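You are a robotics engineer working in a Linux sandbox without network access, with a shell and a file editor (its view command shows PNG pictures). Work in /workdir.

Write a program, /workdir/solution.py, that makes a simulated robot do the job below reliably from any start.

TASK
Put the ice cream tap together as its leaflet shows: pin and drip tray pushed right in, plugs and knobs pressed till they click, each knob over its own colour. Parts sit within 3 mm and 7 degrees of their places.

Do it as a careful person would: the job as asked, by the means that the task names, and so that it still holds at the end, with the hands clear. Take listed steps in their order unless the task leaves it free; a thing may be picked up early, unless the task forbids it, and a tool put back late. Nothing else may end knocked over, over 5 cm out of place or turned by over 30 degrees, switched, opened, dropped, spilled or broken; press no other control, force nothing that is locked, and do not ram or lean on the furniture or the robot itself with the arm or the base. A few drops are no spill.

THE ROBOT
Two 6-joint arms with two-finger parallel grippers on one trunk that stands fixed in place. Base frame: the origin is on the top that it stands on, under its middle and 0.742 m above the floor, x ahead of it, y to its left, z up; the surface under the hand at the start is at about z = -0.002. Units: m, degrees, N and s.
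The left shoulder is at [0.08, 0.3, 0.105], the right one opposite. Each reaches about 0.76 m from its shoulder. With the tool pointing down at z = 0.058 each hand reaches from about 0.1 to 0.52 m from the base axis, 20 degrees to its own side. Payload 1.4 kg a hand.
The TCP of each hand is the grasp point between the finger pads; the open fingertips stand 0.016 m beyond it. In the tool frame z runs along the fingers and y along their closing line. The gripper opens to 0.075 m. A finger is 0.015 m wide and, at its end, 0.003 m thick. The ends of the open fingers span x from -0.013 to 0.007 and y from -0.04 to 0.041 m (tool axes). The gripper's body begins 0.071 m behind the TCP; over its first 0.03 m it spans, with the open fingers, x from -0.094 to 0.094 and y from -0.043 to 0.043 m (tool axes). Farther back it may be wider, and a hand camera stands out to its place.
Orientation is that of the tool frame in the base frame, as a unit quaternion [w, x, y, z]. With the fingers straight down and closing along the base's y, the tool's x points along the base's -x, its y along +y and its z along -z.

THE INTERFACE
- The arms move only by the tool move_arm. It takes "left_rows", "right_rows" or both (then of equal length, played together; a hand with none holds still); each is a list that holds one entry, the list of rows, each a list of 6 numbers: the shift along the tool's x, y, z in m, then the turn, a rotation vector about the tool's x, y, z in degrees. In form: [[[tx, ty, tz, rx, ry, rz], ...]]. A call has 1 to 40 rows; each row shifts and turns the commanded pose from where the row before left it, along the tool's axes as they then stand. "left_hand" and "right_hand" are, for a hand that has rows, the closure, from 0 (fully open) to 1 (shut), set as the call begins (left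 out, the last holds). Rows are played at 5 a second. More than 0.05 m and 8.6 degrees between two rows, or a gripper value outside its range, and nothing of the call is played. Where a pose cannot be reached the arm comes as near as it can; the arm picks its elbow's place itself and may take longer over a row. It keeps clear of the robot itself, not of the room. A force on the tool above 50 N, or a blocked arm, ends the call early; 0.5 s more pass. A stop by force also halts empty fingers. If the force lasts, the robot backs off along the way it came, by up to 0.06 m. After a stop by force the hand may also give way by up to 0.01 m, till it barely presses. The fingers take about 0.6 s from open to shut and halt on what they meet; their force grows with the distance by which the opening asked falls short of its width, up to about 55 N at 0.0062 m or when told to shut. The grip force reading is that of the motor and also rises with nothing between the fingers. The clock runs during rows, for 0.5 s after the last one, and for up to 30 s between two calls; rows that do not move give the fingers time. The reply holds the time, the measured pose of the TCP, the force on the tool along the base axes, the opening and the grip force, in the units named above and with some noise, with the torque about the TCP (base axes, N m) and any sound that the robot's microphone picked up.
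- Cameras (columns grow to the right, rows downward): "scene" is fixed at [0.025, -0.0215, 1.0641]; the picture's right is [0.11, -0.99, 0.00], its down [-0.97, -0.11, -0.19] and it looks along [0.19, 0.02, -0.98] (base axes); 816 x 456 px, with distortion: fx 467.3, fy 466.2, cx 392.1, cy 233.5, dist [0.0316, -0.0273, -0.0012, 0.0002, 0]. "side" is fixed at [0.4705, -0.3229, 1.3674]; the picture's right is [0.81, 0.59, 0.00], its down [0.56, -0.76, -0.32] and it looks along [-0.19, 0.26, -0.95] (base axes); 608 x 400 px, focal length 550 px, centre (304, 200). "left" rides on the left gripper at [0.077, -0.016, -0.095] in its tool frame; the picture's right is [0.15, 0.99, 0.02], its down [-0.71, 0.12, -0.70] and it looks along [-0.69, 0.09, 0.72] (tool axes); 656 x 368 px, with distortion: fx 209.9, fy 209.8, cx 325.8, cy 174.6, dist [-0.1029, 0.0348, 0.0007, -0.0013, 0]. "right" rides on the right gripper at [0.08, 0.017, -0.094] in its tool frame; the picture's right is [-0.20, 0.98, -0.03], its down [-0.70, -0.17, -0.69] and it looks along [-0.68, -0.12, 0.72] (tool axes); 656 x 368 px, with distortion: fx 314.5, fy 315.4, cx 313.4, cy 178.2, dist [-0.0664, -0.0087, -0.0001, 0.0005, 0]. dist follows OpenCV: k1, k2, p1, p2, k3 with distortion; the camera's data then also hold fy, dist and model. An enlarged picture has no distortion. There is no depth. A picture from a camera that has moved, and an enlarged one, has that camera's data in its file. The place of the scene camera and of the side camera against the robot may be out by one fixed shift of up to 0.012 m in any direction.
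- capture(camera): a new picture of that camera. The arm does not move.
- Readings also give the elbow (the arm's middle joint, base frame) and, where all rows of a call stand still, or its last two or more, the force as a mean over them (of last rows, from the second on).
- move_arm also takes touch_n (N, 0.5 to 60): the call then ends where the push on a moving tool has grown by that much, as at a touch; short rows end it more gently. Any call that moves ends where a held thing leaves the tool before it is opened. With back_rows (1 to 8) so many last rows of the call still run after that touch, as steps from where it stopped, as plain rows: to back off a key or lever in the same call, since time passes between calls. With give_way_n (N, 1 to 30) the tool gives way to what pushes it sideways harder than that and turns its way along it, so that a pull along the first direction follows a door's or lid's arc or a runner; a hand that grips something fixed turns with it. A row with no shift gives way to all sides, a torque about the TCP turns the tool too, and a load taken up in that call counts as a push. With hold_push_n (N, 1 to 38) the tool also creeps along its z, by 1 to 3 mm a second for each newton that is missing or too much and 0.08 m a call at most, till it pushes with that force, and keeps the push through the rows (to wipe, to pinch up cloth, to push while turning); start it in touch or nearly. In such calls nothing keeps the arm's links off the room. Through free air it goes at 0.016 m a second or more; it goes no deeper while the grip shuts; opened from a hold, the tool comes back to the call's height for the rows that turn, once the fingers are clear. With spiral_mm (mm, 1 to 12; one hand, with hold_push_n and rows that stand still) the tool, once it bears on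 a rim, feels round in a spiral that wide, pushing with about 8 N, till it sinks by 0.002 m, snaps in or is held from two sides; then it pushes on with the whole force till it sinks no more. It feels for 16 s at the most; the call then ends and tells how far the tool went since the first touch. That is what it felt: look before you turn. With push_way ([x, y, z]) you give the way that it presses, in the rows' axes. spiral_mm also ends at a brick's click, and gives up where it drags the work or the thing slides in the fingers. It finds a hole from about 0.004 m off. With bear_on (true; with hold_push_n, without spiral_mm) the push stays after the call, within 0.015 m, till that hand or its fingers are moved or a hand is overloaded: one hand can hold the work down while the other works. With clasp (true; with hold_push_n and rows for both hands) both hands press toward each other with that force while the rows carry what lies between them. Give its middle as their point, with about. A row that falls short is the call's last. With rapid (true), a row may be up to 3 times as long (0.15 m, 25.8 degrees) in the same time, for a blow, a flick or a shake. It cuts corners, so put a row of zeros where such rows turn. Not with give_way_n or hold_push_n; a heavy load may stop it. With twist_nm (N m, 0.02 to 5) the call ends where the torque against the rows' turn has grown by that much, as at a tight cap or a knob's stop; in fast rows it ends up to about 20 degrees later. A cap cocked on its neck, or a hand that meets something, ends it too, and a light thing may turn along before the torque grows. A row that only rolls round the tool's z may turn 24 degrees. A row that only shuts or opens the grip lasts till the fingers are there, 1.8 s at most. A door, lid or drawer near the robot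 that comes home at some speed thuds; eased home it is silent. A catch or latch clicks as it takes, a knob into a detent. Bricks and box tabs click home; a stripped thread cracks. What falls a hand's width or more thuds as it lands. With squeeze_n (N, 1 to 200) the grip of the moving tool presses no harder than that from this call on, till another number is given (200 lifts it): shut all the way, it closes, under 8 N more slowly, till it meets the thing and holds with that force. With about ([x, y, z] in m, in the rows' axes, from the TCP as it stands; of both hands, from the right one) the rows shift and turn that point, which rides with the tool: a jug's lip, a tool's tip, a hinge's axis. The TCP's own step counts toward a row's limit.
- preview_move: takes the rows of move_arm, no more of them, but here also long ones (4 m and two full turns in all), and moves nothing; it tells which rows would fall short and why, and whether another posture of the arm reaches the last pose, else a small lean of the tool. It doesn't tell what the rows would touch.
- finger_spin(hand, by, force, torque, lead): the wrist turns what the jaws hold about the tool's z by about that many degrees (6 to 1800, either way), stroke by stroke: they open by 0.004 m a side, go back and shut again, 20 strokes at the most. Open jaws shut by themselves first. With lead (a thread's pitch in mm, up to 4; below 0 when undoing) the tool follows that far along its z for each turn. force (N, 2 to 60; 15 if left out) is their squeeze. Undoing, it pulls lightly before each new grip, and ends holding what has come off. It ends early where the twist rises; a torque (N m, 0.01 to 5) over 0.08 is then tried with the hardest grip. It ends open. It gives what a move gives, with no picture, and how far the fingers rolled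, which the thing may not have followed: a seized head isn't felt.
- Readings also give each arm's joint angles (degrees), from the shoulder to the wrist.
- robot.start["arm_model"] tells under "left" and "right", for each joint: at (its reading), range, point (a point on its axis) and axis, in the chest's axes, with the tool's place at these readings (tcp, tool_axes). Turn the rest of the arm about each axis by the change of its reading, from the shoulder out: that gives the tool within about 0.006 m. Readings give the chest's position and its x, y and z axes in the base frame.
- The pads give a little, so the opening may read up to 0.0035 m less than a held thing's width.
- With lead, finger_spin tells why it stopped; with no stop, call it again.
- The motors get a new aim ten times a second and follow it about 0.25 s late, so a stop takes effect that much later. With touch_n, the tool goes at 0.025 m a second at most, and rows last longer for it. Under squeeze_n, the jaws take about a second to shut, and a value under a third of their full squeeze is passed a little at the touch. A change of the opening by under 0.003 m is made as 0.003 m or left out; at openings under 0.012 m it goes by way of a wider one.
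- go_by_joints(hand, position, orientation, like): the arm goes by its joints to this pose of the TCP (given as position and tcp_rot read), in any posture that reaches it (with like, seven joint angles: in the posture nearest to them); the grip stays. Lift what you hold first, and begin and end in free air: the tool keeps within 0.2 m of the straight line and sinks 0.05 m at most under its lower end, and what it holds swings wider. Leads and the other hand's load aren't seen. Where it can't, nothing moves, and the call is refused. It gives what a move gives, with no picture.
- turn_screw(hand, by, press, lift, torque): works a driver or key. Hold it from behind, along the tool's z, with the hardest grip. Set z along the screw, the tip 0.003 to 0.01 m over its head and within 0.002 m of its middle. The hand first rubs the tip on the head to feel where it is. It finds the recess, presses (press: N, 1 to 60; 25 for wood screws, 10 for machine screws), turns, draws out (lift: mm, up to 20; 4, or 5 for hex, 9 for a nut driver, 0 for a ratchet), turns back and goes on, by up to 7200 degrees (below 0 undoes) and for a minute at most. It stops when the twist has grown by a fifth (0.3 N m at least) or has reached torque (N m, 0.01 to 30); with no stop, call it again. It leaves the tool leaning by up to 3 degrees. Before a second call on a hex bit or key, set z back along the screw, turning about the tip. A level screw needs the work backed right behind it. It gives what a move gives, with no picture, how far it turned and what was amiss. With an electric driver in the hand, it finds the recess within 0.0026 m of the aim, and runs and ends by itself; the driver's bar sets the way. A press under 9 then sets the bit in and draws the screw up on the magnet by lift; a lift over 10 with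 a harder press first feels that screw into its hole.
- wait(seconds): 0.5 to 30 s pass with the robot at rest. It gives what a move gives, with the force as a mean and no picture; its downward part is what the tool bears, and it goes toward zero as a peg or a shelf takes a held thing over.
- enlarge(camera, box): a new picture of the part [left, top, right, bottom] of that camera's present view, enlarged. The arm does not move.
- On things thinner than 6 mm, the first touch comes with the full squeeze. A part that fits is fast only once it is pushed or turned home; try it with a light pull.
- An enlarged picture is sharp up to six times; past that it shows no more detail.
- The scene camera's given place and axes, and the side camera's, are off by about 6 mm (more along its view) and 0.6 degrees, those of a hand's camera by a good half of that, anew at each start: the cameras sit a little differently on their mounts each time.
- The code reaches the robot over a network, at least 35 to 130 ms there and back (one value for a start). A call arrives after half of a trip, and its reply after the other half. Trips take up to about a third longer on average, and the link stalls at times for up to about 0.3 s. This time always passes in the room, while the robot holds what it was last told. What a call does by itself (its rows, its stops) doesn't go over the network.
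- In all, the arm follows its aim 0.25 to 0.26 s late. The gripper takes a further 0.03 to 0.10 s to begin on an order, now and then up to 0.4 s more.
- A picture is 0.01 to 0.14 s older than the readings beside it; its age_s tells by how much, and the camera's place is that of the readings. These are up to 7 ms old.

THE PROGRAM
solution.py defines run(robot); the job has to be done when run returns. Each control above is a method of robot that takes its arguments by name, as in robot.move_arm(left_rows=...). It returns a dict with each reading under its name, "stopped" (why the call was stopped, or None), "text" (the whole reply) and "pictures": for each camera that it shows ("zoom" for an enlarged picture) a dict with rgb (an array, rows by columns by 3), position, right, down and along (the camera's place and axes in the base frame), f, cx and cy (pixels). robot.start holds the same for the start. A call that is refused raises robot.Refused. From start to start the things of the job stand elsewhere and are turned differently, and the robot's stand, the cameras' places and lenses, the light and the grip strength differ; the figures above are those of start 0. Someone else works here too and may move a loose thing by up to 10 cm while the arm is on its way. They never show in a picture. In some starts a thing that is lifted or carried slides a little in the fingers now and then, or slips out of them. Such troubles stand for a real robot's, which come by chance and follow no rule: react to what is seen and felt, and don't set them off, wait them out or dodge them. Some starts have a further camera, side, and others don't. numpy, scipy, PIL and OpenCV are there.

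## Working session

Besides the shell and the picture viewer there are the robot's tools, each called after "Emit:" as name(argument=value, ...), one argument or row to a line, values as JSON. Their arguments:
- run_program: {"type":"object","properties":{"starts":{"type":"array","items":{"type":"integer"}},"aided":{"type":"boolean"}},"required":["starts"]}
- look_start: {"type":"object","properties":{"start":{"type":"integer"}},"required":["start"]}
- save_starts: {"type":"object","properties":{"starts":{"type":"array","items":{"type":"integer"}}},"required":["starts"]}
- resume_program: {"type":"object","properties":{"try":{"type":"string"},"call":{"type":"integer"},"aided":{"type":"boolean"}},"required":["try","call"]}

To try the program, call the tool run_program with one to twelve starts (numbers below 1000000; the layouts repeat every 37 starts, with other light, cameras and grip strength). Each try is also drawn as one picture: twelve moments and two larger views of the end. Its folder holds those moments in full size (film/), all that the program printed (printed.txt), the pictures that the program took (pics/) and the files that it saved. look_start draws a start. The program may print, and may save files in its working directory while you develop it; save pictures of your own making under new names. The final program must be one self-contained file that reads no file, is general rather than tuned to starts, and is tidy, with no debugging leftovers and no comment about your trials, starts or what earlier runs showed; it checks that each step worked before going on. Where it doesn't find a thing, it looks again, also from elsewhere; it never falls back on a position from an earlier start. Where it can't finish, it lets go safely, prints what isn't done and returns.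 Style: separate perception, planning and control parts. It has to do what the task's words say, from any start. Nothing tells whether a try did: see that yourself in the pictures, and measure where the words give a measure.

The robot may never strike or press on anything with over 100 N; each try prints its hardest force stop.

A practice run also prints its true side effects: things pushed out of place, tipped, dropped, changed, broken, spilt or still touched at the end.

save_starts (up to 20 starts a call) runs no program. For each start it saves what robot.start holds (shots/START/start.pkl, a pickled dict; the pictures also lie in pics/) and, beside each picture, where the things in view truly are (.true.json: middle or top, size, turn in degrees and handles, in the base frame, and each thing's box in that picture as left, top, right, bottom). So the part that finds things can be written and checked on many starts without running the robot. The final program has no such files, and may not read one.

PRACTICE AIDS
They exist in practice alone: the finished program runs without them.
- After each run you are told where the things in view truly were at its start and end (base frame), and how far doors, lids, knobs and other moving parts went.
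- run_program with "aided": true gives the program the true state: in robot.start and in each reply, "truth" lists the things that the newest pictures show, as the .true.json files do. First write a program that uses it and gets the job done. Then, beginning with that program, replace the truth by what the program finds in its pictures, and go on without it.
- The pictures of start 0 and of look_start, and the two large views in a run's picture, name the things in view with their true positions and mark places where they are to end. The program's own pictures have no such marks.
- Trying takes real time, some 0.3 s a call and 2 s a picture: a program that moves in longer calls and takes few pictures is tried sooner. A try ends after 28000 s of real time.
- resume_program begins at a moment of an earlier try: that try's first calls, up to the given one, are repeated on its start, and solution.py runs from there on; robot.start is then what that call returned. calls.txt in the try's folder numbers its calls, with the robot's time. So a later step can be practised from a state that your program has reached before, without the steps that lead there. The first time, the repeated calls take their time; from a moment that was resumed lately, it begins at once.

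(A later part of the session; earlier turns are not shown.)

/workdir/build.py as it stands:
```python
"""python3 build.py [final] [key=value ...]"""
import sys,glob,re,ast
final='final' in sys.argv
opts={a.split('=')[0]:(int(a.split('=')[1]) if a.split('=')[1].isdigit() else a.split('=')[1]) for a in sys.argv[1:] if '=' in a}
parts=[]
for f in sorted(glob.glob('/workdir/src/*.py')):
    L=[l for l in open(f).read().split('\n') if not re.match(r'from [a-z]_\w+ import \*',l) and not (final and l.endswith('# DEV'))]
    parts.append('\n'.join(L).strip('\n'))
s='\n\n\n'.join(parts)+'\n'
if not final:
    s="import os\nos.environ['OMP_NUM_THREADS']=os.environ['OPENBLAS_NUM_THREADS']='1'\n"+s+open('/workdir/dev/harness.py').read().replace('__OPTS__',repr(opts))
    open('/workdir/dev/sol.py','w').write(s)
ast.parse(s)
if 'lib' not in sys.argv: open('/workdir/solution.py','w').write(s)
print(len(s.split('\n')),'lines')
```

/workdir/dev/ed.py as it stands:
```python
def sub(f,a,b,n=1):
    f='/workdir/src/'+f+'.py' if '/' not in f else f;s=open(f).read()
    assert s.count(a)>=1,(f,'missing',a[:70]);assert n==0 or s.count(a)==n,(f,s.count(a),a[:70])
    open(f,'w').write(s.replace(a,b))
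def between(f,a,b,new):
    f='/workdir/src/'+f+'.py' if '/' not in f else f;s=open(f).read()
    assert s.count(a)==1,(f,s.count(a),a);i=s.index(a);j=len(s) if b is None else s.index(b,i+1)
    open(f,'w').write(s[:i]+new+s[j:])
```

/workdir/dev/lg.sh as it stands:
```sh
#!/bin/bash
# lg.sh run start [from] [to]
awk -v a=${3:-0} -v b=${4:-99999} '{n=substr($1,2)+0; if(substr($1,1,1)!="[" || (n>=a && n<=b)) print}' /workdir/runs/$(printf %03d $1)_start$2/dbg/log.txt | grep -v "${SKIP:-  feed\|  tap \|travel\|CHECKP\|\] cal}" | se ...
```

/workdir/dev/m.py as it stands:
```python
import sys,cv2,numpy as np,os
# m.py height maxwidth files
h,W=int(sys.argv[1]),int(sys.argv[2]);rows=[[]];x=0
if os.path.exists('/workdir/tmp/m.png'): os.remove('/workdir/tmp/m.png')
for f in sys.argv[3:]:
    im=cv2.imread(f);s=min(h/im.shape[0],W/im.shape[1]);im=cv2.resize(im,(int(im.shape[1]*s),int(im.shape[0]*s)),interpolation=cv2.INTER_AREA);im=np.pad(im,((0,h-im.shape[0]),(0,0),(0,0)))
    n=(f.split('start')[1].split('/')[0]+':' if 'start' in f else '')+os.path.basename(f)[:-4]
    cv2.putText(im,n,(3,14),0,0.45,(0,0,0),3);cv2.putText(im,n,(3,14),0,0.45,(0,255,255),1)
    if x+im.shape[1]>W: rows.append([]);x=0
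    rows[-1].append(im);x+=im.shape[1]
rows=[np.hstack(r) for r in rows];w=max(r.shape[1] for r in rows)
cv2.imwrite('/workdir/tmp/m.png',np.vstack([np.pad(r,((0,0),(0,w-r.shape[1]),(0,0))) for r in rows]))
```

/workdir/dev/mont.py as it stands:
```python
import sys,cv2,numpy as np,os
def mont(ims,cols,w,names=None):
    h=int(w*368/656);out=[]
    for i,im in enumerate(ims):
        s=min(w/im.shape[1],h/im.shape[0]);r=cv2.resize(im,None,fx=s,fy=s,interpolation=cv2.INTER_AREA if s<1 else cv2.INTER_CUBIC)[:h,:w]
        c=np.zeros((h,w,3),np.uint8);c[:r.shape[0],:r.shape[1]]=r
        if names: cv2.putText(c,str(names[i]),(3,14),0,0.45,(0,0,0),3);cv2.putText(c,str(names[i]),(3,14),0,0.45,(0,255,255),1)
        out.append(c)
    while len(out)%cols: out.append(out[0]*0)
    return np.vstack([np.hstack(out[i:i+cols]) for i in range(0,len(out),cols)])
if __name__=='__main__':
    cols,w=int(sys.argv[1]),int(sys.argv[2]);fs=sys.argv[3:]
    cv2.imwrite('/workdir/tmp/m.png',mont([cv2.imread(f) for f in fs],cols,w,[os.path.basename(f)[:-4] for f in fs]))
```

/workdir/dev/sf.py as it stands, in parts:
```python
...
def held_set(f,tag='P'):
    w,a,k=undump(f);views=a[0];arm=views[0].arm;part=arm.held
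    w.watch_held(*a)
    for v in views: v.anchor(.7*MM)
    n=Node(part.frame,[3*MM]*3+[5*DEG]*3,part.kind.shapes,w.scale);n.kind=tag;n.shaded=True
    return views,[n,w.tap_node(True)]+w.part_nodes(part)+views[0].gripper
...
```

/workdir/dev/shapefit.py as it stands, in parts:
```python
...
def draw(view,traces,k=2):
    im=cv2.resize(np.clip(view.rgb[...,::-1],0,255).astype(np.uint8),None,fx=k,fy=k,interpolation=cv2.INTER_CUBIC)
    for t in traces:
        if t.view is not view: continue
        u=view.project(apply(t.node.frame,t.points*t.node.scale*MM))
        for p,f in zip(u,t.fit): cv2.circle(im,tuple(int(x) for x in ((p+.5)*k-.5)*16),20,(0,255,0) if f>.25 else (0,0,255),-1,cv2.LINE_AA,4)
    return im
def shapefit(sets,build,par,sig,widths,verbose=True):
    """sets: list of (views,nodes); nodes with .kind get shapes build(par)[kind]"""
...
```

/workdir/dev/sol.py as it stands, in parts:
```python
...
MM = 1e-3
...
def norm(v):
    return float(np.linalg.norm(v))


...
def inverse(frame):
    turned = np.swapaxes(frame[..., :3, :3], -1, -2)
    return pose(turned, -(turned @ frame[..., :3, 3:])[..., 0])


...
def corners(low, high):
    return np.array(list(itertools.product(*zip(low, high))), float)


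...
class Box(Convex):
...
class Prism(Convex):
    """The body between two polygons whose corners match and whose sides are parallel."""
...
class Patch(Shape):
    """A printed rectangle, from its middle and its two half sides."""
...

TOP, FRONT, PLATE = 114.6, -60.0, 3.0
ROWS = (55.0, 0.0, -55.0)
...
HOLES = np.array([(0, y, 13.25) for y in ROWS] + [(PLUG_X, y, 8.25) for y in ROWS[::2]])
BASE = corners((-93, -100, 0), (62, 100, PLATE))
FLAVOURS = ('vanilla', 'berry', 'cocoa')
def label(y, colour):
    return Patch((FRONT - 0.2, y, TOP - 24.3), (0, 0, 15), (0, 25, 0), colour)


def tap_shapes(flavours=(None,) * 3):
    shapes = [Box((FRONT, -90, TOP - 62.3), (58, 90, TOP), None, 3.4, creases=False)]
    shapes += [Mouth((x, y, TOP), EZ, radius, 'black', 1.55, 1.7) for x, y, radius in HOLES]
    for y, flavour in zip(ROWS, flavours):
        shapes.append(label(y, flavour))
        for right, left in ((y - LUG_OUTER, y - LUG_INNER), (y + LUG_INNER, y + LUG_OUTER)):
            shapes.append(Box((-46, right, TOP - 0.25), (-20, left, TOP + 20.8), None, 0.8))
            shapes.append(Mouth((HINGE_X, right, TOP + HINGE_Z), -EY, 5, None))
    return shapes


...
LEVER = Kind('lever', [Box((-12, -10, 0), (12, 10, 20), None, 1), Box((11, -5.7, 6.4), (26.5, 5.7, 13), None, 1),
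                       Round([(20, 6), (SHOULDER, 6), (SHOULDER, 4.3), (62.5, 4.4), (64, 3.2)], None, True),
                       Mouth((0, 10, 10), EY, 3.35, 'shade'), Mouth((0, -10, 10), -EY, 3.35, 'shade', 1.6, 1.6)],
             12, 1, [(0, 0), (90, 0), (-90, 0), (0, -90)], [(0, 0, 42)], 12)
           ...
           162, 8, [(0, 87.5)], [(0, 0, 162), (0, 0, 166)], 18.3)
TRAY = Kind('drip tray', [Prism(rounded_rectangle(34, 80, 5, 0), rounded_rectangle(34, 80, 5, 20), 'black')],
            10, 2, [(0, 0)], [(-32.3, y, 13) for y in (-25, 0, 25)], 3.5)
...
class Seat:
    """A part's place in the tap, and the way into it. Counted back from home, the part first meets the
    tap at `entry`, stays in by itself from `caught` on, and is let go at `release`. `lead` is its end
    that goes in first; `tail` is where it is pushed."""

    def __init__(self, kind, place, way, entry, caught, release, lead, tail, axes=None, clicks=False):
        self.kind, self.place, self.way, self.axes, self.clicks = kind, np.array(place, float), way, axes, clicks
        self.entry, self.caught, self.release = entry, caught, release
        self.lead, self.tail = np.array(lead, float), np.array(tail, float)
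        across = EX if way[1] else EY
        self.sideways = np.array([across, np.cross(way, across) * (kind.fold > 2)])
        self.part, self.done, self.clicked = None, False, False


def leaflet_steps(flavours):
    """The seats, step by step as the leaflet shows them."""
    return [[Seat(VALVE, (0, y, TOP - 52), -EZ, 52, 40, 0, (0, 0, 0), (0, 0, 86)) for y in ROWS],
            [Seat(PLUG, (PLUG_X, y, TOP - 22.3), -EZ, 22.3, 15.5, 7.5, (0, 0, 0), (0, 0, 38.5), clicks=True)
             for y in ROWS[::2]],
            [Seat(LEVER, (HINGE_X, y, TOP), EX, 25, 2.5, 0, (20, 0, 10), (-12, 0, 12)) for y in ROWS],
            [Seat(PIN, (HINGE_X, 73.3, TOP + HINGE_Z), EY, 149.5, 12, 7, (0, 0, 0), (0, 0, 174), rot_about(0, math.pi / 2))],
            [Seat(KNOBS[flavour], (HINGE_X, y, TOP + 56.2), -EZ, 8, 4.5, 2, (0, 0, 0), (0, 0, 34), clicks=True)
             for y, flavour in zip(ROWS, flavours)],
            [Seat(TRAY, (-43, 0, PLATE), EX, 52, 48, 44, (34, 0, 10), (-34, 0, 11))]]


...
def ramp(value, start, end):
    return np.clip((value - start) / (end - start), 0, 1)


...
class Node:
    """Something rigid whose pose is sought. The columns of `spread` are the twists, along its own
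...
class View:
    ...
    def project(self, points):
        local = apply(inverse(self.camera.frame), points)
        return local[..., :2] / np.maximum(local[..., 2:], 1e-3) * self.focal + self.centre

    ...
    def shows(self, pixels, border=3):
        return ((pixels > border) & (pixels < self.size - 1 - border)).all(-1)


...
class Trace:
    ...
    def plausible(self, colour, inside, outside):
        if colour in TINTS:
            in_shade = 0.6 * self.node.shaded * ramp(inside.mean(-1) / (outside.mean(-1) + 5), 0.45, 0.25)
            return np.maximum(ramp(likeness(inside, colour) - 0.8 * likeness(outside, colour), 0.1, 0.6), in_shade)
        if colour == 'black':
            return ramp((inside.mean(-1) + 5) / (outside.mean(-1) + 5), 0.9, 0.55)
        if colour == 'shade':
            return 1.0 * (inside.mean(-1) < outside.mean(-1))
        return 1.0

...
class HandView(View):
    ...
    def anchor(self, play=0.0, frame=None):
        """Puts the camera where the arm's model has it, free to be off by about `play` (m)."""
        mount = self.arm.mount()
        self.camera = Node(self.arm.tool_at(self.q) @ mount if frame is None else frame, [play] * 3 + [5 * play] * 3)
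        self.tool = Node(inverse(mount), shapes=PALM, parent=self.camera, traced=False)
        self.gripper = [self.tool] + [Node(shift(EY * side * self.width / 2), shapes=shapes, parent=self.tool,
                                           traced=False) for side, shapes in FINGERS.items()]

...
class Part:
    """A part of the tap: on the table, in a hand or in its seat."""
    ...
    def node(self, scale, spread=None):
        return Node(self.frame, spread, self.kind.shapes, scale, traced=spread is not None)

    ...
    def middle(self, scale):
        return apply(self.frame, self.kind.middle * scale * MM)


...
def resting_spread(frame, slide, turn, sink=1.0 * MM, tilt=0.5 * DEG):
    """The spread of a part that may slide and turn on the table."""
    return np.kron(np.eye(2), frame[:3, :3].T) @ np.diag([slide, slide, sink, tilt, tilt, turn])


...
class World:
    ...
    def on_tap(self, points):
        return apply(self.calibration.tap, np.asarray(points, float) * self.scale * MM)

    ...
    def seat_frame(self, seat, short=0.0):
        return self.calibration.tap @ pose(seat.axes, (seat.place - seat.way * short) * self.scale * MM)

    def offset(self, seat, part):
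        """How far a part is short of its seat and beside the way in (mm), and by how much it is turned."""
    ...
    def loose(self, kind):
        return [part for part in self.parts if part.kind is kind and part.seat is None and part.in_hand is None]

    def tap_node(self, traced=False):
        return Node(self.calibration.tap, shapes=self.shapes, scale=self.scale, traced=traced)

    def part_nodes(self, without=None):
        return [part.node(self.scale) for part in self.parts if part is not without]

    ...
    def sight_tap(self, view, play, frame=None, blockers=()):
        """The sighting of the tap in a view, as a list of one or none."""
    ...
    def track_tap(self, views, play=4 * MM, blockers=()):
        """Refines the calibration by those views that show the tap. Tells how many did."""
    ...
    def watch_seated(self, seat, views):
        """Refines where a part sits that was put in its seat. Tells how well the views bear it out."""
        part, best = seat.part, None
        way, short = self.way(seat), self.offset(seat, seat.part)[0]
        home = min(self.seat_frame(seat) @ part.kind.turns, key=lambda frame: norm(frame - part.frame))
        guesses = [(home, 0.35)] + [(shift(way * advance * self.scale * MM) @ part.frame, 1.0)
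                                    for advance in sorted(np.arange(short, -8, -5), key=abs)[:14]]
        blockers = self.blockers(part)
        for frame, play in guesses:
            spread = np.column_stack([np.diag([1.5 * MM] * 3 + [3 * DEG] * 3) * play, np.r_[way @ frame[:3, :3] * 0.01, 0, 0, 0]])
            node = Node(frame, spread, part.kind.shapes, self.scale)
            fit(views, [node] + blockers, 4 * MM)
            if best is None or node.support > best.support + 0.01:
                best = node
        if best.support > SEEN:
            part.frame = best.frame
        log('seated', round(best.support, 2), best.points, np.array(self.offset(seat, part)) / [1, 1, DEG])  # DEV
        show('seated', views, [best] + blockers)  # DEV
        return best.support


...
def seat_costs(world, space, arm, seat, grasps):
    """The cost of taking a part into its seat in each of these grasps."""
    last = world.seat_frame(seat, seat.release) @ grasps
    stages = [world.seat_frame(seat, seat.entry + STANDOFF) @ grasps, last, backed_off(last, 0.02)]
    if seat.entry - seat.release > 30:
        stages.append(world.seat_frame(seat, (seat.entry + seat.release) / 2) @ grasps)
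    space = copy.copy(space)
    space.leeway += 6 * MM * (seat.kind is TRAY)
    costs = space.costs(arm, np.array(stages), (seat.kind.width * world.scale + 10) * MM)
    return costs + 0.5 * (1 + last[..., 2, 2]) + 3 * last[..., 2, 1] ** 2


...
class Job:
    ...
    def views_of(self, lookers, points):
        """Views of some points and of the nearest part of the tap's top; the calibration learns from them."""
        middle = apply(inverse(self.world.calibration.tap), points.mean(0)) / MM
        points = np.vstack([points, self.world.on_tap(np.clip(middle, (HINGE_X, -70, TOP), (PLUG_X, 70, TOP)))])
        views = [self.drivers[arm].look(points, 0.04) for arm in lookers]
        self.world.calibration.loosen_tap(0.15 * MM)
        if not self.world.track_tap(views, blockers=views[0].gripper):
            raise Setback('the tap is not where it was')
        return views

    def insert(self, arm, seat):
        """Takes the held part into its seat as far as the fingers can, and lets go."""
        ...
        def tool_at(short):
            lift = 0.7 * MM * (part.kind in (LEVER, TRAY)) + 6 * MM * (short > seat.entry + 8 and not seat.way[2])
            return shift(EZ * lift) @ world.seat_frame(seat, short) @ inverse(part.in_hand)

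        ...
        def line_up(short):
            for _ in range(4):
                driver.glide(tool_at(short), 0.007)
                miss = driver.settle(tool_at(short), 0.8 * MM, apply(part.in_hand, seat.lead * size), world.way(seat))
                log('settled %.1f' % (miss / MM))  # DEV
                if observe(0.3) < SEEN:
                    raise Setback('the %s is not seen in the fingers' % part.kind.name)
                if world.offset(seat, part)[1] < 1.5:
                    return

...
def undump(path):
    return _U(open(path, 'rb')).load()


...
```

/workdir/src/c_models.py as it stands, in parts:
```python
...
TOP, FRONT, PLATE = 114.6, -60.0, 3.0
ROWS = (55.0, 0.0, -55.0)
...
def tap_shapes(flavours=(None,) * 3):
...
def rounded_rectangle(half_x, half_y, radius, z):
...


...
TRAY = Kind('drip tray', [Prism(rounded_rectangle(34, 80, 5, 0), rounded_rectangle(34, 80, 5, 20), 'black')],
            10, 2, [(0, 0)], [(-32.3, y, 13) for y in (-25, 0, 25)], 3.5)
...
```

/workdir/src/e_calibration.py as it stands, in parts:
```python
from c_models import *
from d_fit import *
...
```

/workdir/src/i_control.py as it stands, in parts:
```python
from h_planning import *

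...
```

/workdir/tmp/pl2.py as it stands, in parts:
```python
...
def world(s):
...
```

View /workdir/tmp/m.png

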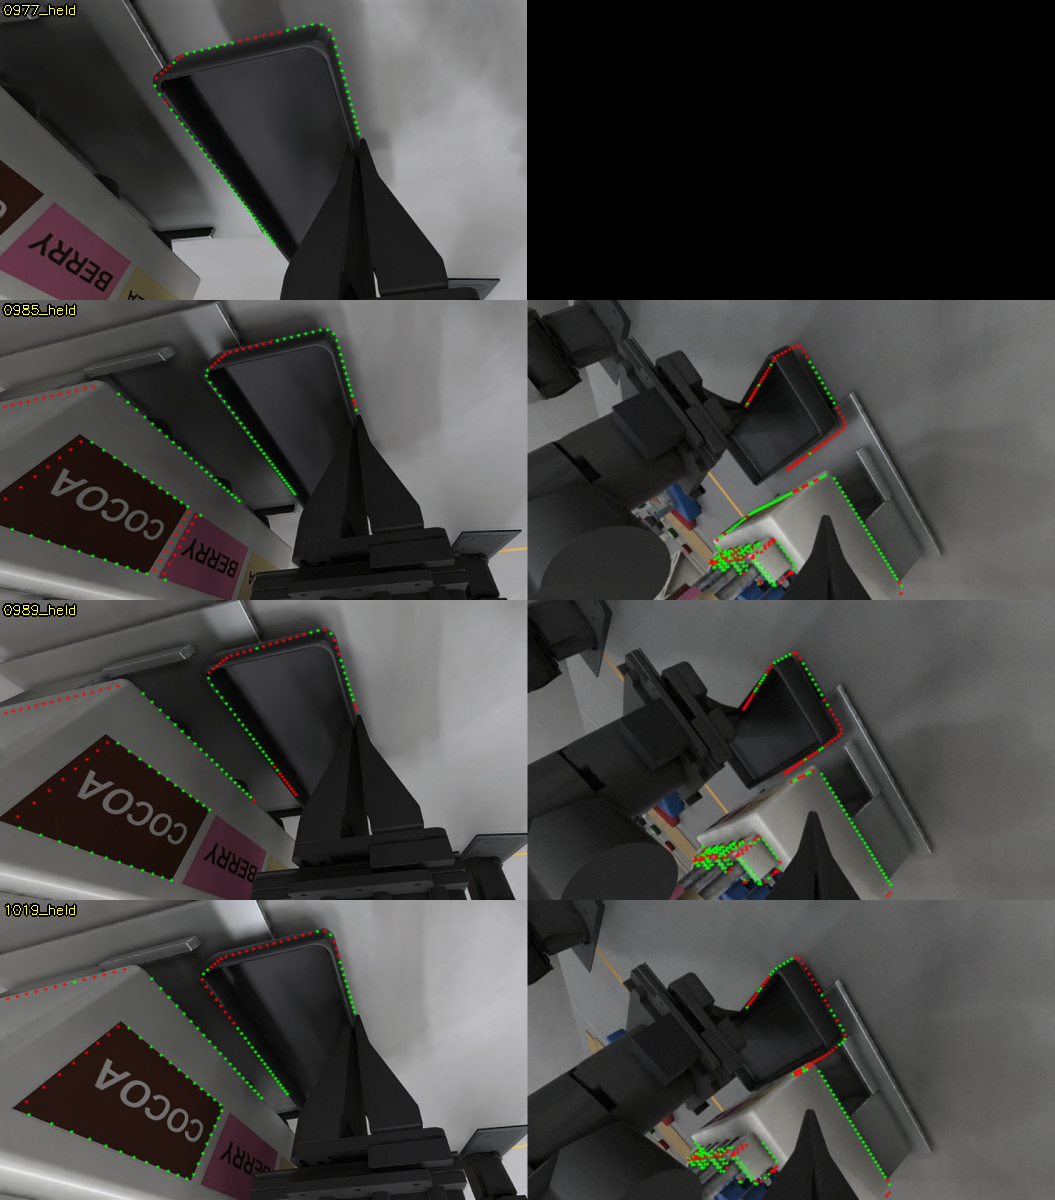

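```bash
cd /workdir && cat dev/sf.py dev/shapefit.py
```

```text
import sys;sys.path.insert(0,'/workdir/dev')
from sol import *
import sol,glob
src=open('/workdir/dev/shapefit.py').read()
exec(src[src.index('def draw'):src.index('def white_of')])
def held_set(f,tag='P'):
    w,a,k=undump(f);views=a[0];arm=views[0].arm;part=arm.held
    w.watch_held(*a)
    for v in views: v.anchor(.7*MM)
    n=Node(part.frame,[3*MM]*3+[5*DEG]*3,part.kind.shapes,w.scale);n.kind=tag;n.shaded=True
    return views,[n,w.tap_node(True)]+w.part_nodes(part)+views[0].gripper
def seated_set(f,tag='P'):
    w,a,k=undump(f);seat,views=a;part=seat.part
    w.watch_seated(*a)
    for v in views: v.anchor(.7*MM)
    n=Node(part.frame,[3*MM]*3+[5*DEG]*3,part.kind.shapes,w.scale);n.kind=tag;n.shaded=True
    return views,[n,w.tap_node(True)]+w.part_nodes(part)+views[0].gripper
import sys;sys.path.insert(0,'/workdir/dev')
from basic import *
from d_fit import *
from mont import mont
def campose(p):
    R=np.array([p['right'],p['down'],p['along']]).T;u,_,v=np.linalg.svd(R);return pose(u@v,p['position'])
def draw(view,traces,k=2):
    im=cv2.resize(np.clip(view.rgb[...,::-1],0,255).astype(np.uint8),None,fx=k,fy=k,interpolation=cv2.INTER_CUBIC)
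    for t in traces:
        if t.view is not view: continue
        u=view.project(apply(t.node.frame,t.points*t.node.scale*MM))
        for p,f in zip(u,t.fit): cv2.circle(im,tuple(int(x) for x in ((p+.5)*k-.5)*16),20,(0,255,0) if f>.25 else (0,0,255),-1,cv2.LINE_AA,4)
    return im
def shapefit(sets,build,par,sig,widths,verbose=True):
    """sets: list of (views,nodes); nodes with .kind get shapes build(par)[kind]"""
    par=dict(par);p0=dict(par);names=[k for k in sig if sig[k]>0]
    free=[]
    for views,nodes in sets:
        for node in list(nodes)+[v.camera for v in views]: free+=[n for n in node.lineage() if len(n.state) and n not in free]
    ends=np.cumsum([len(names)]+[len(n.state) for n in free]);span={n:slice(a,b) for n,a,b in zip(free,ends,ends[1:])}
    for width in widths:
        S=build(par);Sd=[build({**par,k:par[k]+1e-4}) for k in names]
        N=np.eye(ends[-1]);b=-np.concatenate([[(par[k]-p0[k])/sig[k] for k in names]]+[n.state for n in free]);alltr=[]
        for views,nodes in sets:
            for n in nodes:
                if hasattr(n,'kind'): n.shapes=S[n.kind]
            for v in views:
                for n in nodes:
                    if not n.traced: continue
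                    t=Trace(v,n,nodes,3*width)
                    if not len(t.points): continue
                    alltr.append(t);w,g,m,wt=t.measure(width);rows=np.zeros((len(m),ends[-1]))
                    for sign,chain in ((1,n.lineage()),(-1,v.camera.lineage())):
                        for c in chain:
                            if c in span: rows[:,span[c]]+=sign*c.pull(w,g,c is n and sign>0)
                    if hasattr(n,'kind'):
                        base=[s.edges(t.own_eye,t.step)[0] for s in n.shapes];key=[pickle.dumps(s) for s in n.shapes]
                        for j,k in enumerate(names):
                            d=[]
                            for s,b0,k0 in zip(Sd[j][n.kind],base,key):
                                e=b0 if pickle.dumps(s)==k0 else s.edges(t.own_eye,t.step)[0]
                                d.append(np.clip((e-b0)/1e-4,-5,5) if e.shape==b0.shape else 0*b0)
                            rows[:,j]=(np.concatenate(d)[t.index]@n.frame[:3,:3].T*g).sum(1)*n.scale*MM*sig[k]
                    N+=(rows.T*wt)@rows;b+=(rows.T*wt)@m
        x=np.linalg.solve(N,b)
        for j,k in enumerate(names): par[k]+=x[j]*sig[k]
        for n in free: n.state=n.state+x[span[n]]
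    C=np.linalg.inv(N)
    for n in free: n.covariance=n.spread@C[span[n],span[n]]@n.spread.T
    if verbose: print(', '.join(f"{k}={par[k]:.2f}" for k in par));print('sd',', '.join(f"{k}={np.sqrt(C[j,j])*sig[k]:.2f}" for j,k in enumerate(names)),'| fit',np.mean(np.concatenate([t.fit for t in alltr])))
    return par,alltr
def white_of(p):
    x=p['rgb'].reshape(-1,3).astype(float);x=x[(x.min(1)>70)&(x.max(1)<245)];w=np.median(x/x.mean(1,keepdims=True),0);return w
def dark_blobs(rgb):
    g=rgb.mean(2);out=[]
    m=(g<0.35*np.percentile(g,80)).astype(np.uint8)
    for c in cv2.findContours(m,cv2.RETR_EXTERNAL,cv2.CHAIN_APPROX_NONE)[0]:
        a=cv2.contourArea(c)
        if a<40 or len(c)<10: continue
        e=cv2.fitEllipse(c)
        if abs(a/(np.pi*e[1][0]*e[1][1]/4)-1)<.03 and a/cv2.contourArea(cv2.convexHull(c))>.95: out.append((*e[0],max(e[1])))
    return np.array(out).reshape(-1,3)
def undist(p):
    K=np.array([[p['f'],0,p['cx']-.5],[0,p['fy'],p['cy']-.5],[0,0,1]]);K2=K.copy();K2[1,1]=p['f'];q=dict(p);q['rgb']=cv2.undistort(p['rgb'],K,np.array(p['dist'],float),None,K2);return q
```

```bash
cd /workdir && cat > tmp/v.py <<'E'
import sys;sys.path.insert(0,'/workdir/dev')
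from sol import *
w,(views,_),_=undump('runs/017_start0/dbg/1019_watch_held.pkl')
print([v.size for v in views])
def crop(v,a,b,c,d,n):
    s=v.size[1]/300
    im=(np.clip(v.rgb[int(b*s):int(d*s),int(a*s):int(c*s),::-1]/255,0,1)**0.6*255).astype(np.uint8)
    cv2.imwrite(f'tmp/ov{n}.png',cv2.resize(im,None,fx=4,fy=4,interpolation=cv2.INTER_CUBIC))
crop(views[0],90,0,370,170,0);crop(views[1],190,40,420,280,1)
E
python3 tmp/v.py; python3 dev/m.py 520 1400 tmp/ov[01].png
```

```text
[array([656, 373]), array([656, 373])]
```

View /workdir/tmp/m.png

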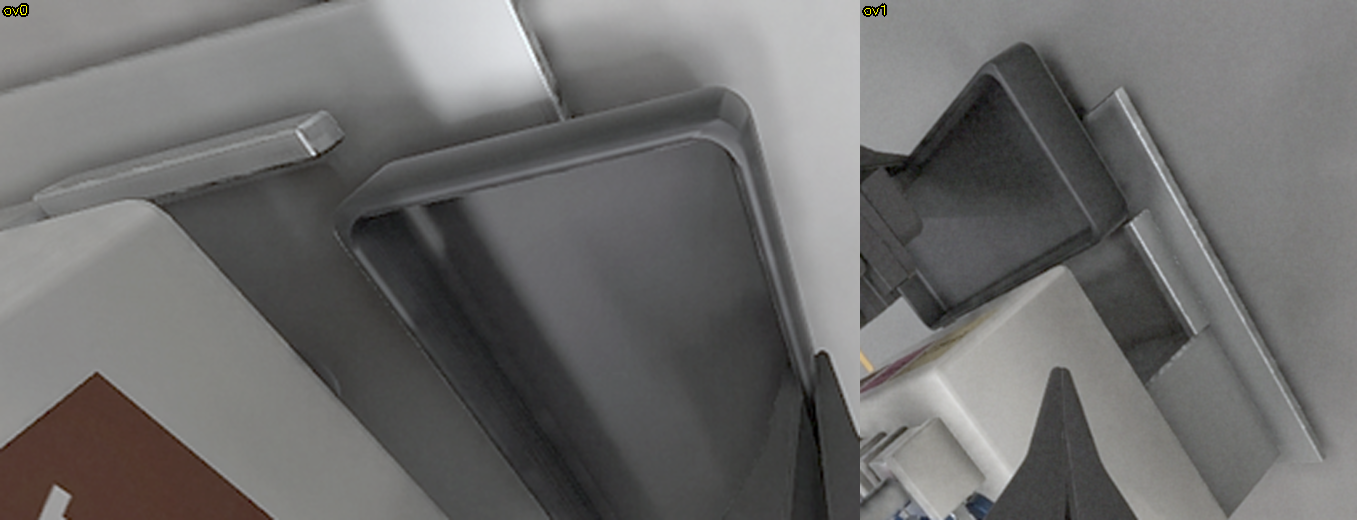

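```bash
cd /workdir && cat > tmp/ft.py <<'E'
import sys;sys.path.insert(0,'/workdir/dev')
from sf import *
sol.log=lambda *a:None
sets=[]
for n in (985,989,1003,1019,1061):
    v,nodes=held_set(f'runs/017_start0/dbg/{n:04d}_watch_held.pkl');nodes[1].kind='T';sets.append((v,nodes))
for st in (0,9,5,2):
    w,views=undump(sorted(glob.glob(f'runs/015_start{st}/dbg/*_survey.pkl'))[0])
    vs=[v for v in views if v.anchor() is None and w.sight_tap(v,.004)]
    t=w.tap_node(True);t.kind='T'
    job=undump(sorted(glob.glob(f'runs/015_start{st}/dbg/*_ck.pkl'))[0]);p=job.world.loose(TRAY)[0]
    n=p.node(w.scale,resting_spread(p.frame,.01,.2,.0001));n.start[2,3]=w.table;n.kind='P'
    sets.append((vs,[n,t] if st in (0,9) else [t]))
def build(p):
    T=[Box((FRONT,-90,p['low']),(58,90,TOP),None,p['rnd'],creases=False)]+[s for s in tap_shapes()[1:] if not isinstance(s,Patch)]
    T+=[Patch((FRONT-.2,y,(p['l0']+p['l1'])/2),(0,0,(p['l1']-p['l0'])/2),(0,p['lw'],0),None) for y in ROWS]
    T+=[Box((p['bx0'],-p['by'],0),(p['bx1'],p['by'],p['pl']),None,.5)]
    T+=[Box((p['rx'],a,p['pl']-.3),(-9,b,p['rz']),None,.5) for a,b in ((p['r0'],p['r1']),(-p['r1'],-p['r0']))]
    T+=[Box((p['px'],-p['py'],p['pl']-.3),(p['px1'],p['py'],p['low']+1),None,.5)]
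    return dict(T=T,P=[Prism(rounded_rectangle(p['hx'],p['hy'],p['r'],0),rounded_rectangle(p['hx'],p['hy'],p['r'],p['h']),None)])
par=dict(low=52.3,rnd=3.4,l0=75.3,l1=106,lw=25,bx0=-92,bx1=62,by=100,pl=5,rx=-52,r0=81,r1=85,rz=13,px=-9,py=85,px1=50,hx=34,hy=80,r=5,h=20)
sig={k:2 for k in par}
par,tr=shapefit(sets,build,par,sig,np.array([2,2,1.5,1.2,1,.8,.6,.5,.4,.4])*MM)
for k,v in enumerate(sets[3][0]): cv2.imwrite(f'tmp/ov{k}.png',draw(v,tr))
for v,n in sets[:5]: print((inverse(n[1].frame)@n[0].frame)[:3,3]/MM/n[0].scale)
E
python3 tmp/ft.py; python3 dev/m.py 400 1420 tmp/ov[01].png
```

```text
low=51.55, rnd=3.32, l0=74.88, l1=104.96, lw=25.00, bx0=-91.75, bx1=61.59, by=99.64, pl=7.11, rx=-53.07, r0=81.94, r1=85.60, rz=13.13, px=-8.76, py=84.78, px1=51.65, hx=33.78, hy=79.98, r=5.08, h=17.74
sd low=0.13, rnd=0.12, l0=0.12, l1=0.11, lw=2.00, bx0=0.09, bx1=0.20, by=0.08, pl=0.17, rx=0.27, r0=0.14, r1=0.12, rz=0.28, px=0.25, py=0.13, px1=0.30, hx=0.11, hy=0.23, r=0.51, h=0.52 | fit 0.6661781204194359
[-112.057    1.328    9.251]
[-99.295   1.854   6.552]
[-94.54    1.932   9.669]
[-91.376   3.72   10.937]
[-91.207  -2.592   7.862]
```

View /workdir/tmp/m.png

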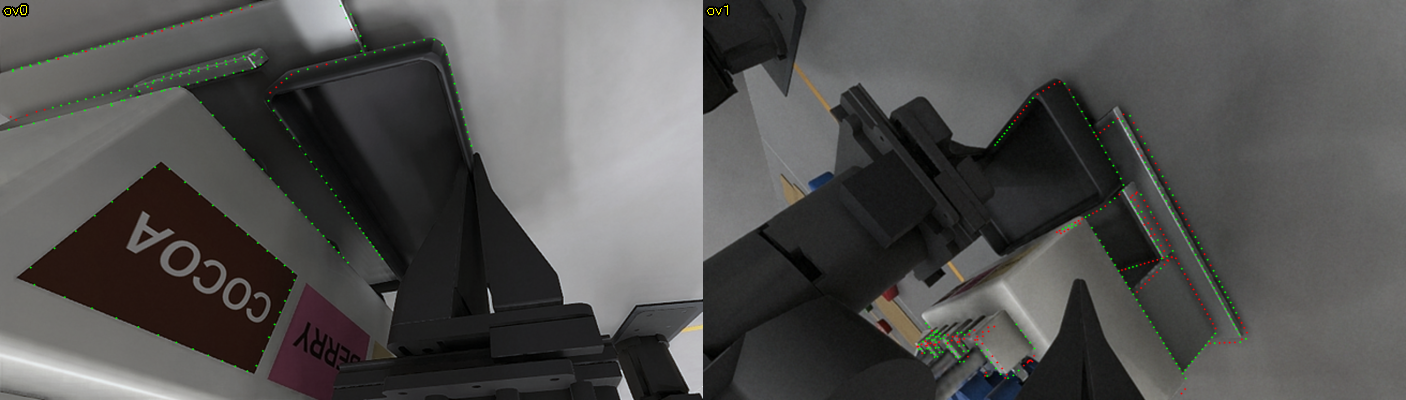

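```bash
cd /workdir && cat > tmp/v.py <<'E'
import sys;sys.path.insert(0,'/workdir/dev')
from sol import *
def go(f,k,n,box):
    w,a,_=undump(f);views=a[0] if 'held' in f else a[1];v=views[k]
    w.sight_tap(v,.004,blockers=w.part_nodes())
    P=v.project(w.on_tap(corners(*box)));lo=np.maximum(P.min(0),0).astype(int);hi=np.minimum(P.max(0),v.size).astype(int)
    z=min(700/(hi-lo)[0],600/(hi-lo)[1])
    im=cv2.resize((np.clip(v.rgb[lo[1]:hi[1],lo[0]:hi[0],::-1]/200,0,1)**.7*255).astype(np.uint8),None,fx=z,fy=z,interpolation=cv2.INTER_CUBIC)
    s=np.sign(box[0][1])
    for p in np.vstack([corners((-92,100,0),(62,100,5)),corners((-53,81.5,5),(-9,85.5,13)),corners((-9,85,5),(52,85,52))])*[1,s,1]:
        cv2.circle(im,tuple(((v.project(w.on_tap(p))-lo+.5)*z).astype(int).tolist()),2,(0,0,255),-1)
    cv2.imwrite(f'tmp/ov{n}.png',im)
go('runs/017_start0/dbg/0985_watch_held.pkl',1,0,((-95,75,0),(65,103,30)))
go('runs/016_start0/dbg/0774_watch_seated.pkl',0,1,((-95,-103,0),(30,-75,30)))
E
python3 tmp/v.py; python3 dev/m.py 520 1400 tmp/ov[01].png
```

```text
  tap left 0.6 173 [ 0.4  0.8 -0.1  0.2 -0.1 -0.1]
  tap right 0.77 143 [-0.2 -0.  -0.1 -0.   0.   0. ]
```

View /workdir/tmp/m.png

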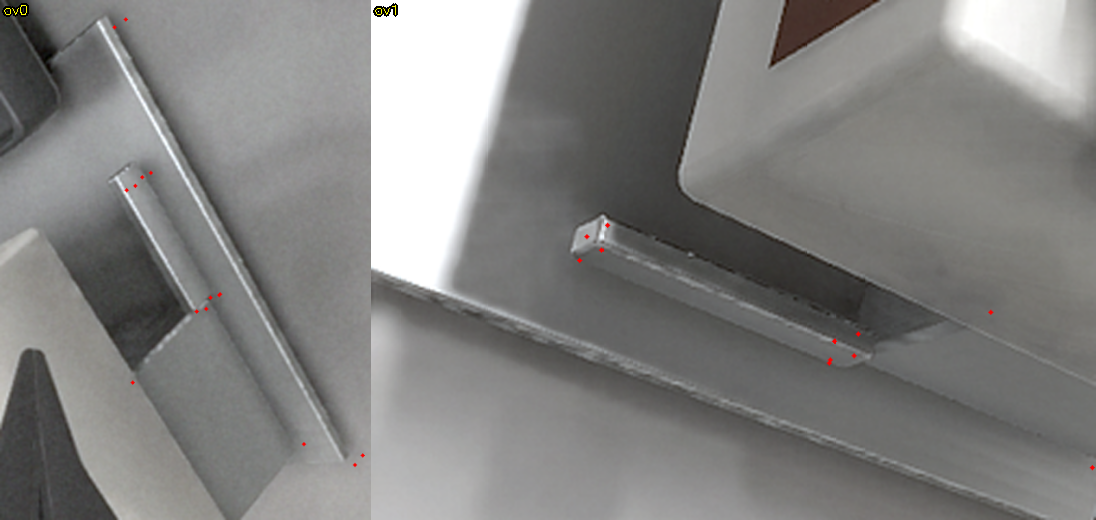

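```bash
cd /workdir && sed -i "s/^par=dict.*/par=dict(low=50,rnd=3.4,l0=74.5,l1=105,lw=25.01,bx0=-92,bx1=62,by=100,pl=5,rx=-54,rx1=-7,r0=81,r1=86,rz=14,px=-8,py=80,px1=52,hx=34,hy=80,r=5,h=20)/; s/(-9,b,p\['rz'\])/(p['rx1'],b,p['rz'])/; s/nodes\[1\].kind='T';sets/nodes[1].kind='T';[x.anchor(.003) for x in v];nodes[-3:]=[];sets/; s/\[2,2,1.5,/[2,2,2,1.5,1.5,/" tmp/ft.py && python3 tmp/ft.py; python3 dev/m.py 400 1420 tmp/ov[01].png
```

```text
low=51.43, rnd=3.38, l0=74.86, l1=104.90, lw=24.97, bx0=-91.71, bx1=61.48, by=99.63, pl=6.81, rx=-55.05, rx1=-7.46, r0=82.44, r1=85.69, rz=14.33, px=-7.20, py=82.18, px1=55.80, hx=33.86, hy=80.06, r=5.07, h=17.38
sd low=0.13, rnd=0.12, l0=0.12, l1=0.11, lw=0.06, bx0=0.09, bx1=0.20, by=0.08, pl=0.18, rx=0.23, rx1=0.38, r0=0.13, r1=0.12, rz=0.24, px=0.28, py=0.19, px1=0.24, hx=0.10, hy=0.23, r=0.52, h=0.50 | fit 0.6633157210639172
[-111.305    1.164    8.406]
[-98.803   2.03    4.736]
[-93.646   2.416   8.455]
[-90.808   3.626  11.107]
[-90.303  -3.864   6.786]
```

View /workdir/tmp/m.png

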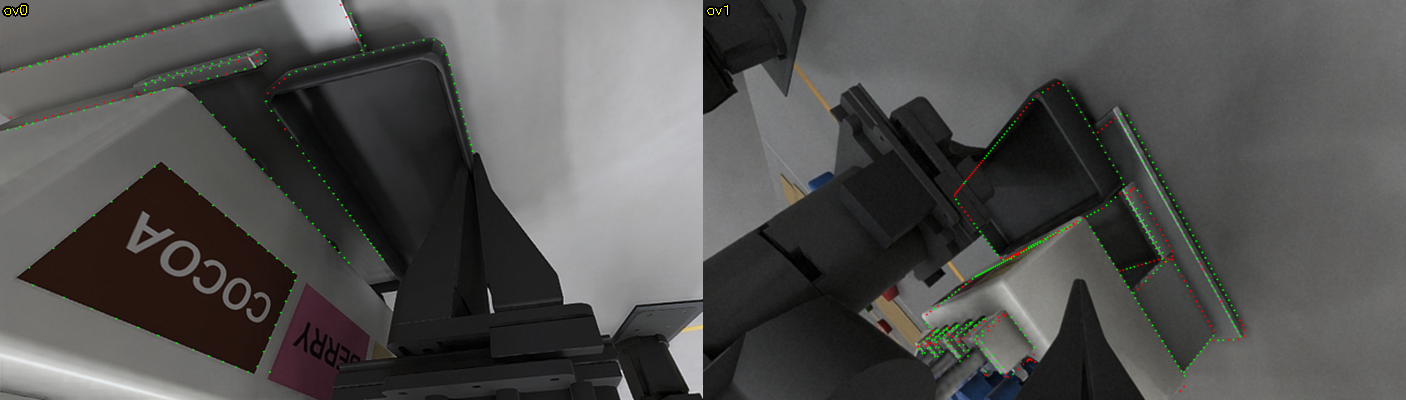

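```bash
cd /workdir && sed -i "s/^par=dict.*/par=dict(low=51.5,rnd=3.4,l0=75,l1=105,lw=25.01,bx0=-92,bx1=62,by=100,pl=8,rx=-55,rx1=-8,r0=81,r1=86,rz=18,px=-8,py=80,px1=55,hx=34,hy=80,r=5,h=20)/; s/p\['pl'\]),None,.5)/p['pl']),None,1.2)/; s/p\['rz'\]),None,.5)/p['rz']),None,.8)/; s/^sig=.*/sig={k:2*(k!='h') for k in par}/" tmp/ft.py && python3 tmp/ft.py; python3 dev/m.py 400 1420 tmp/ov[01].png
```

```text
low=51.62, rnd=3.33, l0=74.95, l1=104.98, lw=24.97, bx0=-91.83, bx1=61.36, by=99.43, pl=8.18, rx=-55.81, rx1=-8.32, r0=82.46, r1=86.99, rz=17.64, px=-6.95, py=80.95, px1=56.30, hx=33.52, hy=79.59, r=4.49, h=20.00
sd low=0.13, rnd=0.12, l0=0.12, l1=0.11, lw=0.06, bx0=0.09, bx1=0.19, by=0.08, pl=0.16, rx=0.20, rx1=0.37, r0=0.12, r1=0.11, rz=0.24, px=0.28, py=0.16, px1=0.21, hx=0.07, hy=0.19, r=0.47 | fit 0.6676084288684622
[-111.474    1.239    7.195]
[-98.491   2.382   4.061]
[-94.589   2.659   8.67 ]
[-90.916   3.609   9.537]
[-90.169  -2.604   7.359]
```

View /workdir/tmp/m.png

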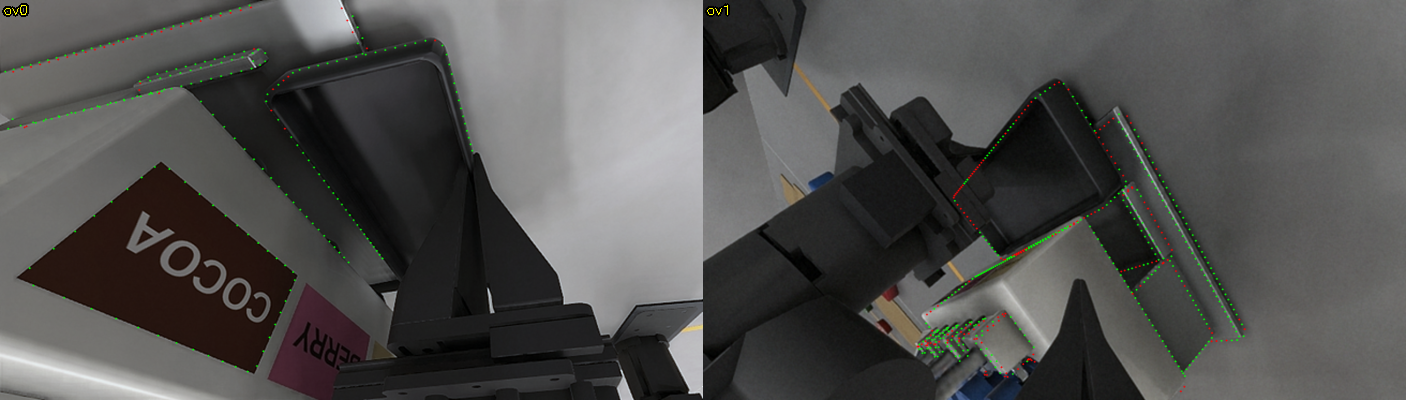

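```bash
cd /workdir && cat > tmp/e.py <<'E'
import sys;sys.path.insert(0,'/workdir/dev')
from ed import *
sub('c_models',"114.6, -60.0, 3.0","114.6, -60.0, 8.0")
sub('c_models',"BASE = corners((-93, -100, 0), (62, 100, PLATE))","""BASE = corners((-92, -99.6, 0), (61.5, 99.6, PLATE))
STAND = [Box(BASE[0], BASE[-1], None, 1.2), Box((-7.3, -81, PLATE - 0.3), (56, 81, 53), None, 0.5)]
STAND += [Box((-55.8, y - 2.3, PLATE - 0.3), (-8, y + 2.3, 17.7), None, 0.8) for y in (-84.7, 84.7)]""")
sub('c_models',"TOP - 62.3","TOP - 62.9")
sub('c_models',"(FRONT - 0.2, y, TOP - 24.3)","(FRONT - 0.2, y, TOP - 24.5)")
sub('c_models',"rounded_rectangle(34, 80, 5, 0), rounded_rectangle(34, 80, 5, 20)","rounded_rectangle(33.7, 79.7, 5, 0), rounded_rectangle(33.7, 79.7, 5, 20)")
sub('c_models',"axes=None, clicks=False):","axes=None, clicks=False, lift=0.0):")
sub('c_models',"self.entry, self.caught, self.release = entry, caught, release","self.entry, self.caught, self.release, self.lift = entry, caught, release, lift")
sub('c_models',"that goes in first; `tail` is where it is pushed.","that goes in first; `tail` is where it is pushed. It is carried in `lift` above what it will lie on.")
sub('c_models',"(20, 0, 10), (-12, 0, 12))","(20, 0, 10), (-12, 0, 12), lift=0.7)")
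sub('c_models',"EX, 52, 48, 44, (34, 0, 10), (-34, 0, 11))","EX, 50, 46, 42, (34, 0, 10), (-34, 0, 11), lift=2.0)")
sub('d_fit',"""            return ramp((inside.mean(-1) + 5) / (outside.mean(-1) + 5), 0.9, 0.55)""","""            return ramp((inside.mean(-1) + 5) / (outside.mean(-1) + 5) - 0.15 * self.node.shaded, 0.9, 0.55)""")
sub('j_job',"lift = 0.7 * MM * (part.kind in (LEVER, TRAY)) + 6 * MM","lift = seat.lift * MM + 6 * MM")
sub('j_job',"if world.offset(seat, part)[1] < 1.5:","if world.offset(seat, part)[1] < max(1.5, 1.7 * seat.lift):")
sub('j_job',"""        if not self.world.track_tap(views, blockers=views[0].gripper):""","""        stand = [Node(self.world.calibration.tap, shapes=STAND, scale=self.world.scale, traced=middle[2] < TOP / 2)]
        if not self.world.track_tap(views, blockers=views[0].gripper + stand):""")
sub('g_world',"""            node = Node(frame, spread, part.kind.shapes, self.scale)
""","""            node = Node(frame, spread, part.kind.shapes, self.scale)
            node.shaded = part.kind is TRAY
""")
sub('h_planning',"space.leeway += 6 * MM","space.leeway += 8 * MM")
E
python3 tmp/e.py; python3 build.py resume=17:0:961 go=0; cat > tmp/v.py <<'E'
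import sys;sys.path.insert(0,'/workdir/dev')
from sol import *
import sol,glob,collections
sol.log=lambda *a:None
R=collections.defaultdict(list)
for f in sorted(glob.glob('runs/01[567]_start*/dbg/*watch_seated.pkl')):
    w,(seat,views),_=undump(f)
    R[seat.kind.name[-5:],'own'].append(w.watch_seated(seat,views))
    for step in leaflet_steps(w.flavours):
      for s in step:
        if s.kind.name[-4:]==seat.kind.name[-4:] and not any(p.seat and norm(p.seat.place-s.place)<5 for p in w.parts) and all(v.shows(v.project(w.on_tap(s.place+[0,0,30])),30) for v in views):
            s.part=Part(s.kind,w.seat_frame(s,min(s.entry,25)))
            R[s.kind.name[-5:],'empty'].append(w.watch_seated(s,views))
for k in sorted(R): print(k,np.sort(R[k]).round(2))
E
python3 tmp/v.py
```

```text
2664 lines
(' knob', 'empty') [0.   0.   0.   0.   0.01 0.01 0.01 0.02 0.02 0.02 0.05 0.07]
(' knob', 'own') [0.37 0.39 0.4  0.44 0.46 0.46 0.46 0.46 0.51 0.54 0.58 0.6  0.64]
('lever', 'empty') [0.19 0.22 0.27 0.28 0.3 ]
('lever', 'own') [0.61 0.62 0.66 0.67 0.68 0.71 0.71 0.74]
('pin', 'own') [0.48 0.49 0.53 0.53 0.58 0.59 0.61 0.66 0.7 ]
('plug', 'empty') [0.   0.01]
('plug', 'own') [0.38 0.42 0.45 0.48 0.48 0.52 0.52 0.55 0.56 0.56 0.57 0.57 0.59 0.61 0.61 0.61 0.63 0.63 0.64 0.64 0.65 0.66 0.66 0.67]
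('valve', 'empty') [0.   0.   0.02 0.02 0.02 0.03 0.04 0.05 0.08 0.08]
('valve', 'own') [0.49 0.54 0.54 0.55 0.55 0.56 0.57 0.58 0.58 0.59 0.59 0.6  0.63 0.63 0.65]
```

Emit:
resume_program(
  try="017_start0",
  call=961,
)

```text
start 0: the program ran to its end; ended at 1577 s after 99 calls; force stops 0; side effects: none; picture: runs/018_start0/film.png
truly, at the start (base frame, m): draw valve middle [0.157, 0.192, 0.041], turned -23.0 degrees; draw lever middle [0.191, 0.241, 0.03], turned 77.0 degrees; draw valve middle [0.434, 0.16, 0.041], turned 148.0 degrees; draw lever middle [0.126, -0.024, 0.03], turned -4.0 degrees; draw valve middle [0.331, -0.132, 0.041], turned 38.0 degrees; draw lever middle [0.505, -0.099, 0.03], turned -20.0 degrees; pivot pin middle [0.385, -0.19, 0.005], turned -172.0 degrees; drip tray middle [0.228, 0.001, 0.008], turned -73.0 degrees; lever knob middle [0.44, 0.299, 0.015], turned 136.0 degrees; lever knob middle [0.286, 0.232, 0.011], turned 29.0 degrees; lever knob middle [0.248, 0.164, 0.011], turned 163.0 degrees; bleed plug middle [0.197, -0.158, 0.017], turned 73.0 degrees; bleed plug middle [0.37, 0.171, 0.008], turned -67.0 degrees; spindle nut middle [0.287, 0.335, 0.009], turned 130.0 degrees; sump filter middle [0.356, 0.428, 0.026], turned 149.0 degrees; pump roller middle [0.301, -0.432, 0.055], turned 138.0 degrees
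truly, at the end (base frame, m): draw valve middle [0.386, 0.02, 0.102], turned -134.0 degrees; draw lever middle [0.361, 0.015, 0.142], turned -79.0 degrees; draw valve middle [0.376, 0.073, 0.102], turned -123.0 degrees; draw lever middle [0.351, 0.068, 0.142], turned -79.0 degrees; draw valve middle [0.396, -0.033, 0.102], turned -14.0 degrees; draw lever middle [0.371, -0.038, 0.142], turned -79.0 degrees; pivot pin middle [0.357, 0.0, 0.12], turned -79.0 degrees; drip tray middle [0.345, 0.012, 0.016], turned -79.0 degrees; lever knob middle [0.344, 0.067, 0.182], turned 124.0 degrees; lever knob middle [0.354, 0.014, 0.182], turned 161.0 degrees; lever knob middle [0.364, -0.04, 0.182], turned -169.0 degrees; bleed plug middle [0.435, -0.026, 0.108], turned 87.0 degrees; bleed plug middle [0.414, 0.081, 0.108], turned 100.0 degrees; thumb nut middle [0.242, -0.41, 0.1], turned -42.0 degrees; pump cover middle [0.286, -0.449, 0.074], turned -42.0 degrees; thumb nut middle [0.33, -0.488, 0.1], turned -42.0 degrees
```

```bash
cd /workdir; SKIP='feed\|travel\|CHECKP\|  tap' dev/lg.sh 18 0 | cut -c1-130
```

```text
[961 0s] resumed /workdir/runs/017_start0/dbg/0961_ck.pkl 1422.3 ['stopped', 'text', 't', 'left_position', 'left_tcp_rot', 'left_f
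[961 0s] transfer drip tray [-43. 0. 8.] right 0.9 lean 0 None
[964 1429s] recognise drip tray 0.75 0 [0.233 0.001 0.007] (0.75, ([-0.5, 2.6, 0.9, 0.1, 0. , 0.1]))
[974 1443s] picked drip tray miss 0.6 width 2.5
[977 1445s] held 0.72 71 [0.3 -0.4 0.3 -0.1 -0.2 0.1]
[985 1462s] held 0.34 127 [-1.1 0.1 0.9 -0.2 -3.6 -1.2]
[985 1462s] offset [67.219 9.937 3.68 ]
[991 1470s] settled 2.0
[993 1470s] held 0.44 108 [4.2 -0.5 0.1 0.8 -9.4 -0.4]
[993 1470s] offset [52.237 8.728 9.821]
[998 1478s] settled 2.4
[1000 1478s] held 0.51 93 [-0.6 -0.2 1.2 -0.1 -2.8 -1.1]
[1000 1478s] offset [53.967 2.878 2.743]
[1010 1493s] held 0.46 93 [-0.1 -0.1 2. -0.3 -1. -0.5]
[1010 1493s] offset [42.962 2.202 1.149]
[1017 1502s] seated 0.34 166 [44.385 2.547 1.986]
[1025 1526s] seated 0.44 181 [44.161 0.531 2.18 ]
[1050 1555s] press 6.0 [-4.9 -2.2 -1.3] [51.1 7.6 0.3] [-0.5 -0.2 -0.5]
[1055 1558s] seated 0.56 126 [0.381 0.362 0.449]
[1060 1576s] END real 191 cpu 12 pics 16
```

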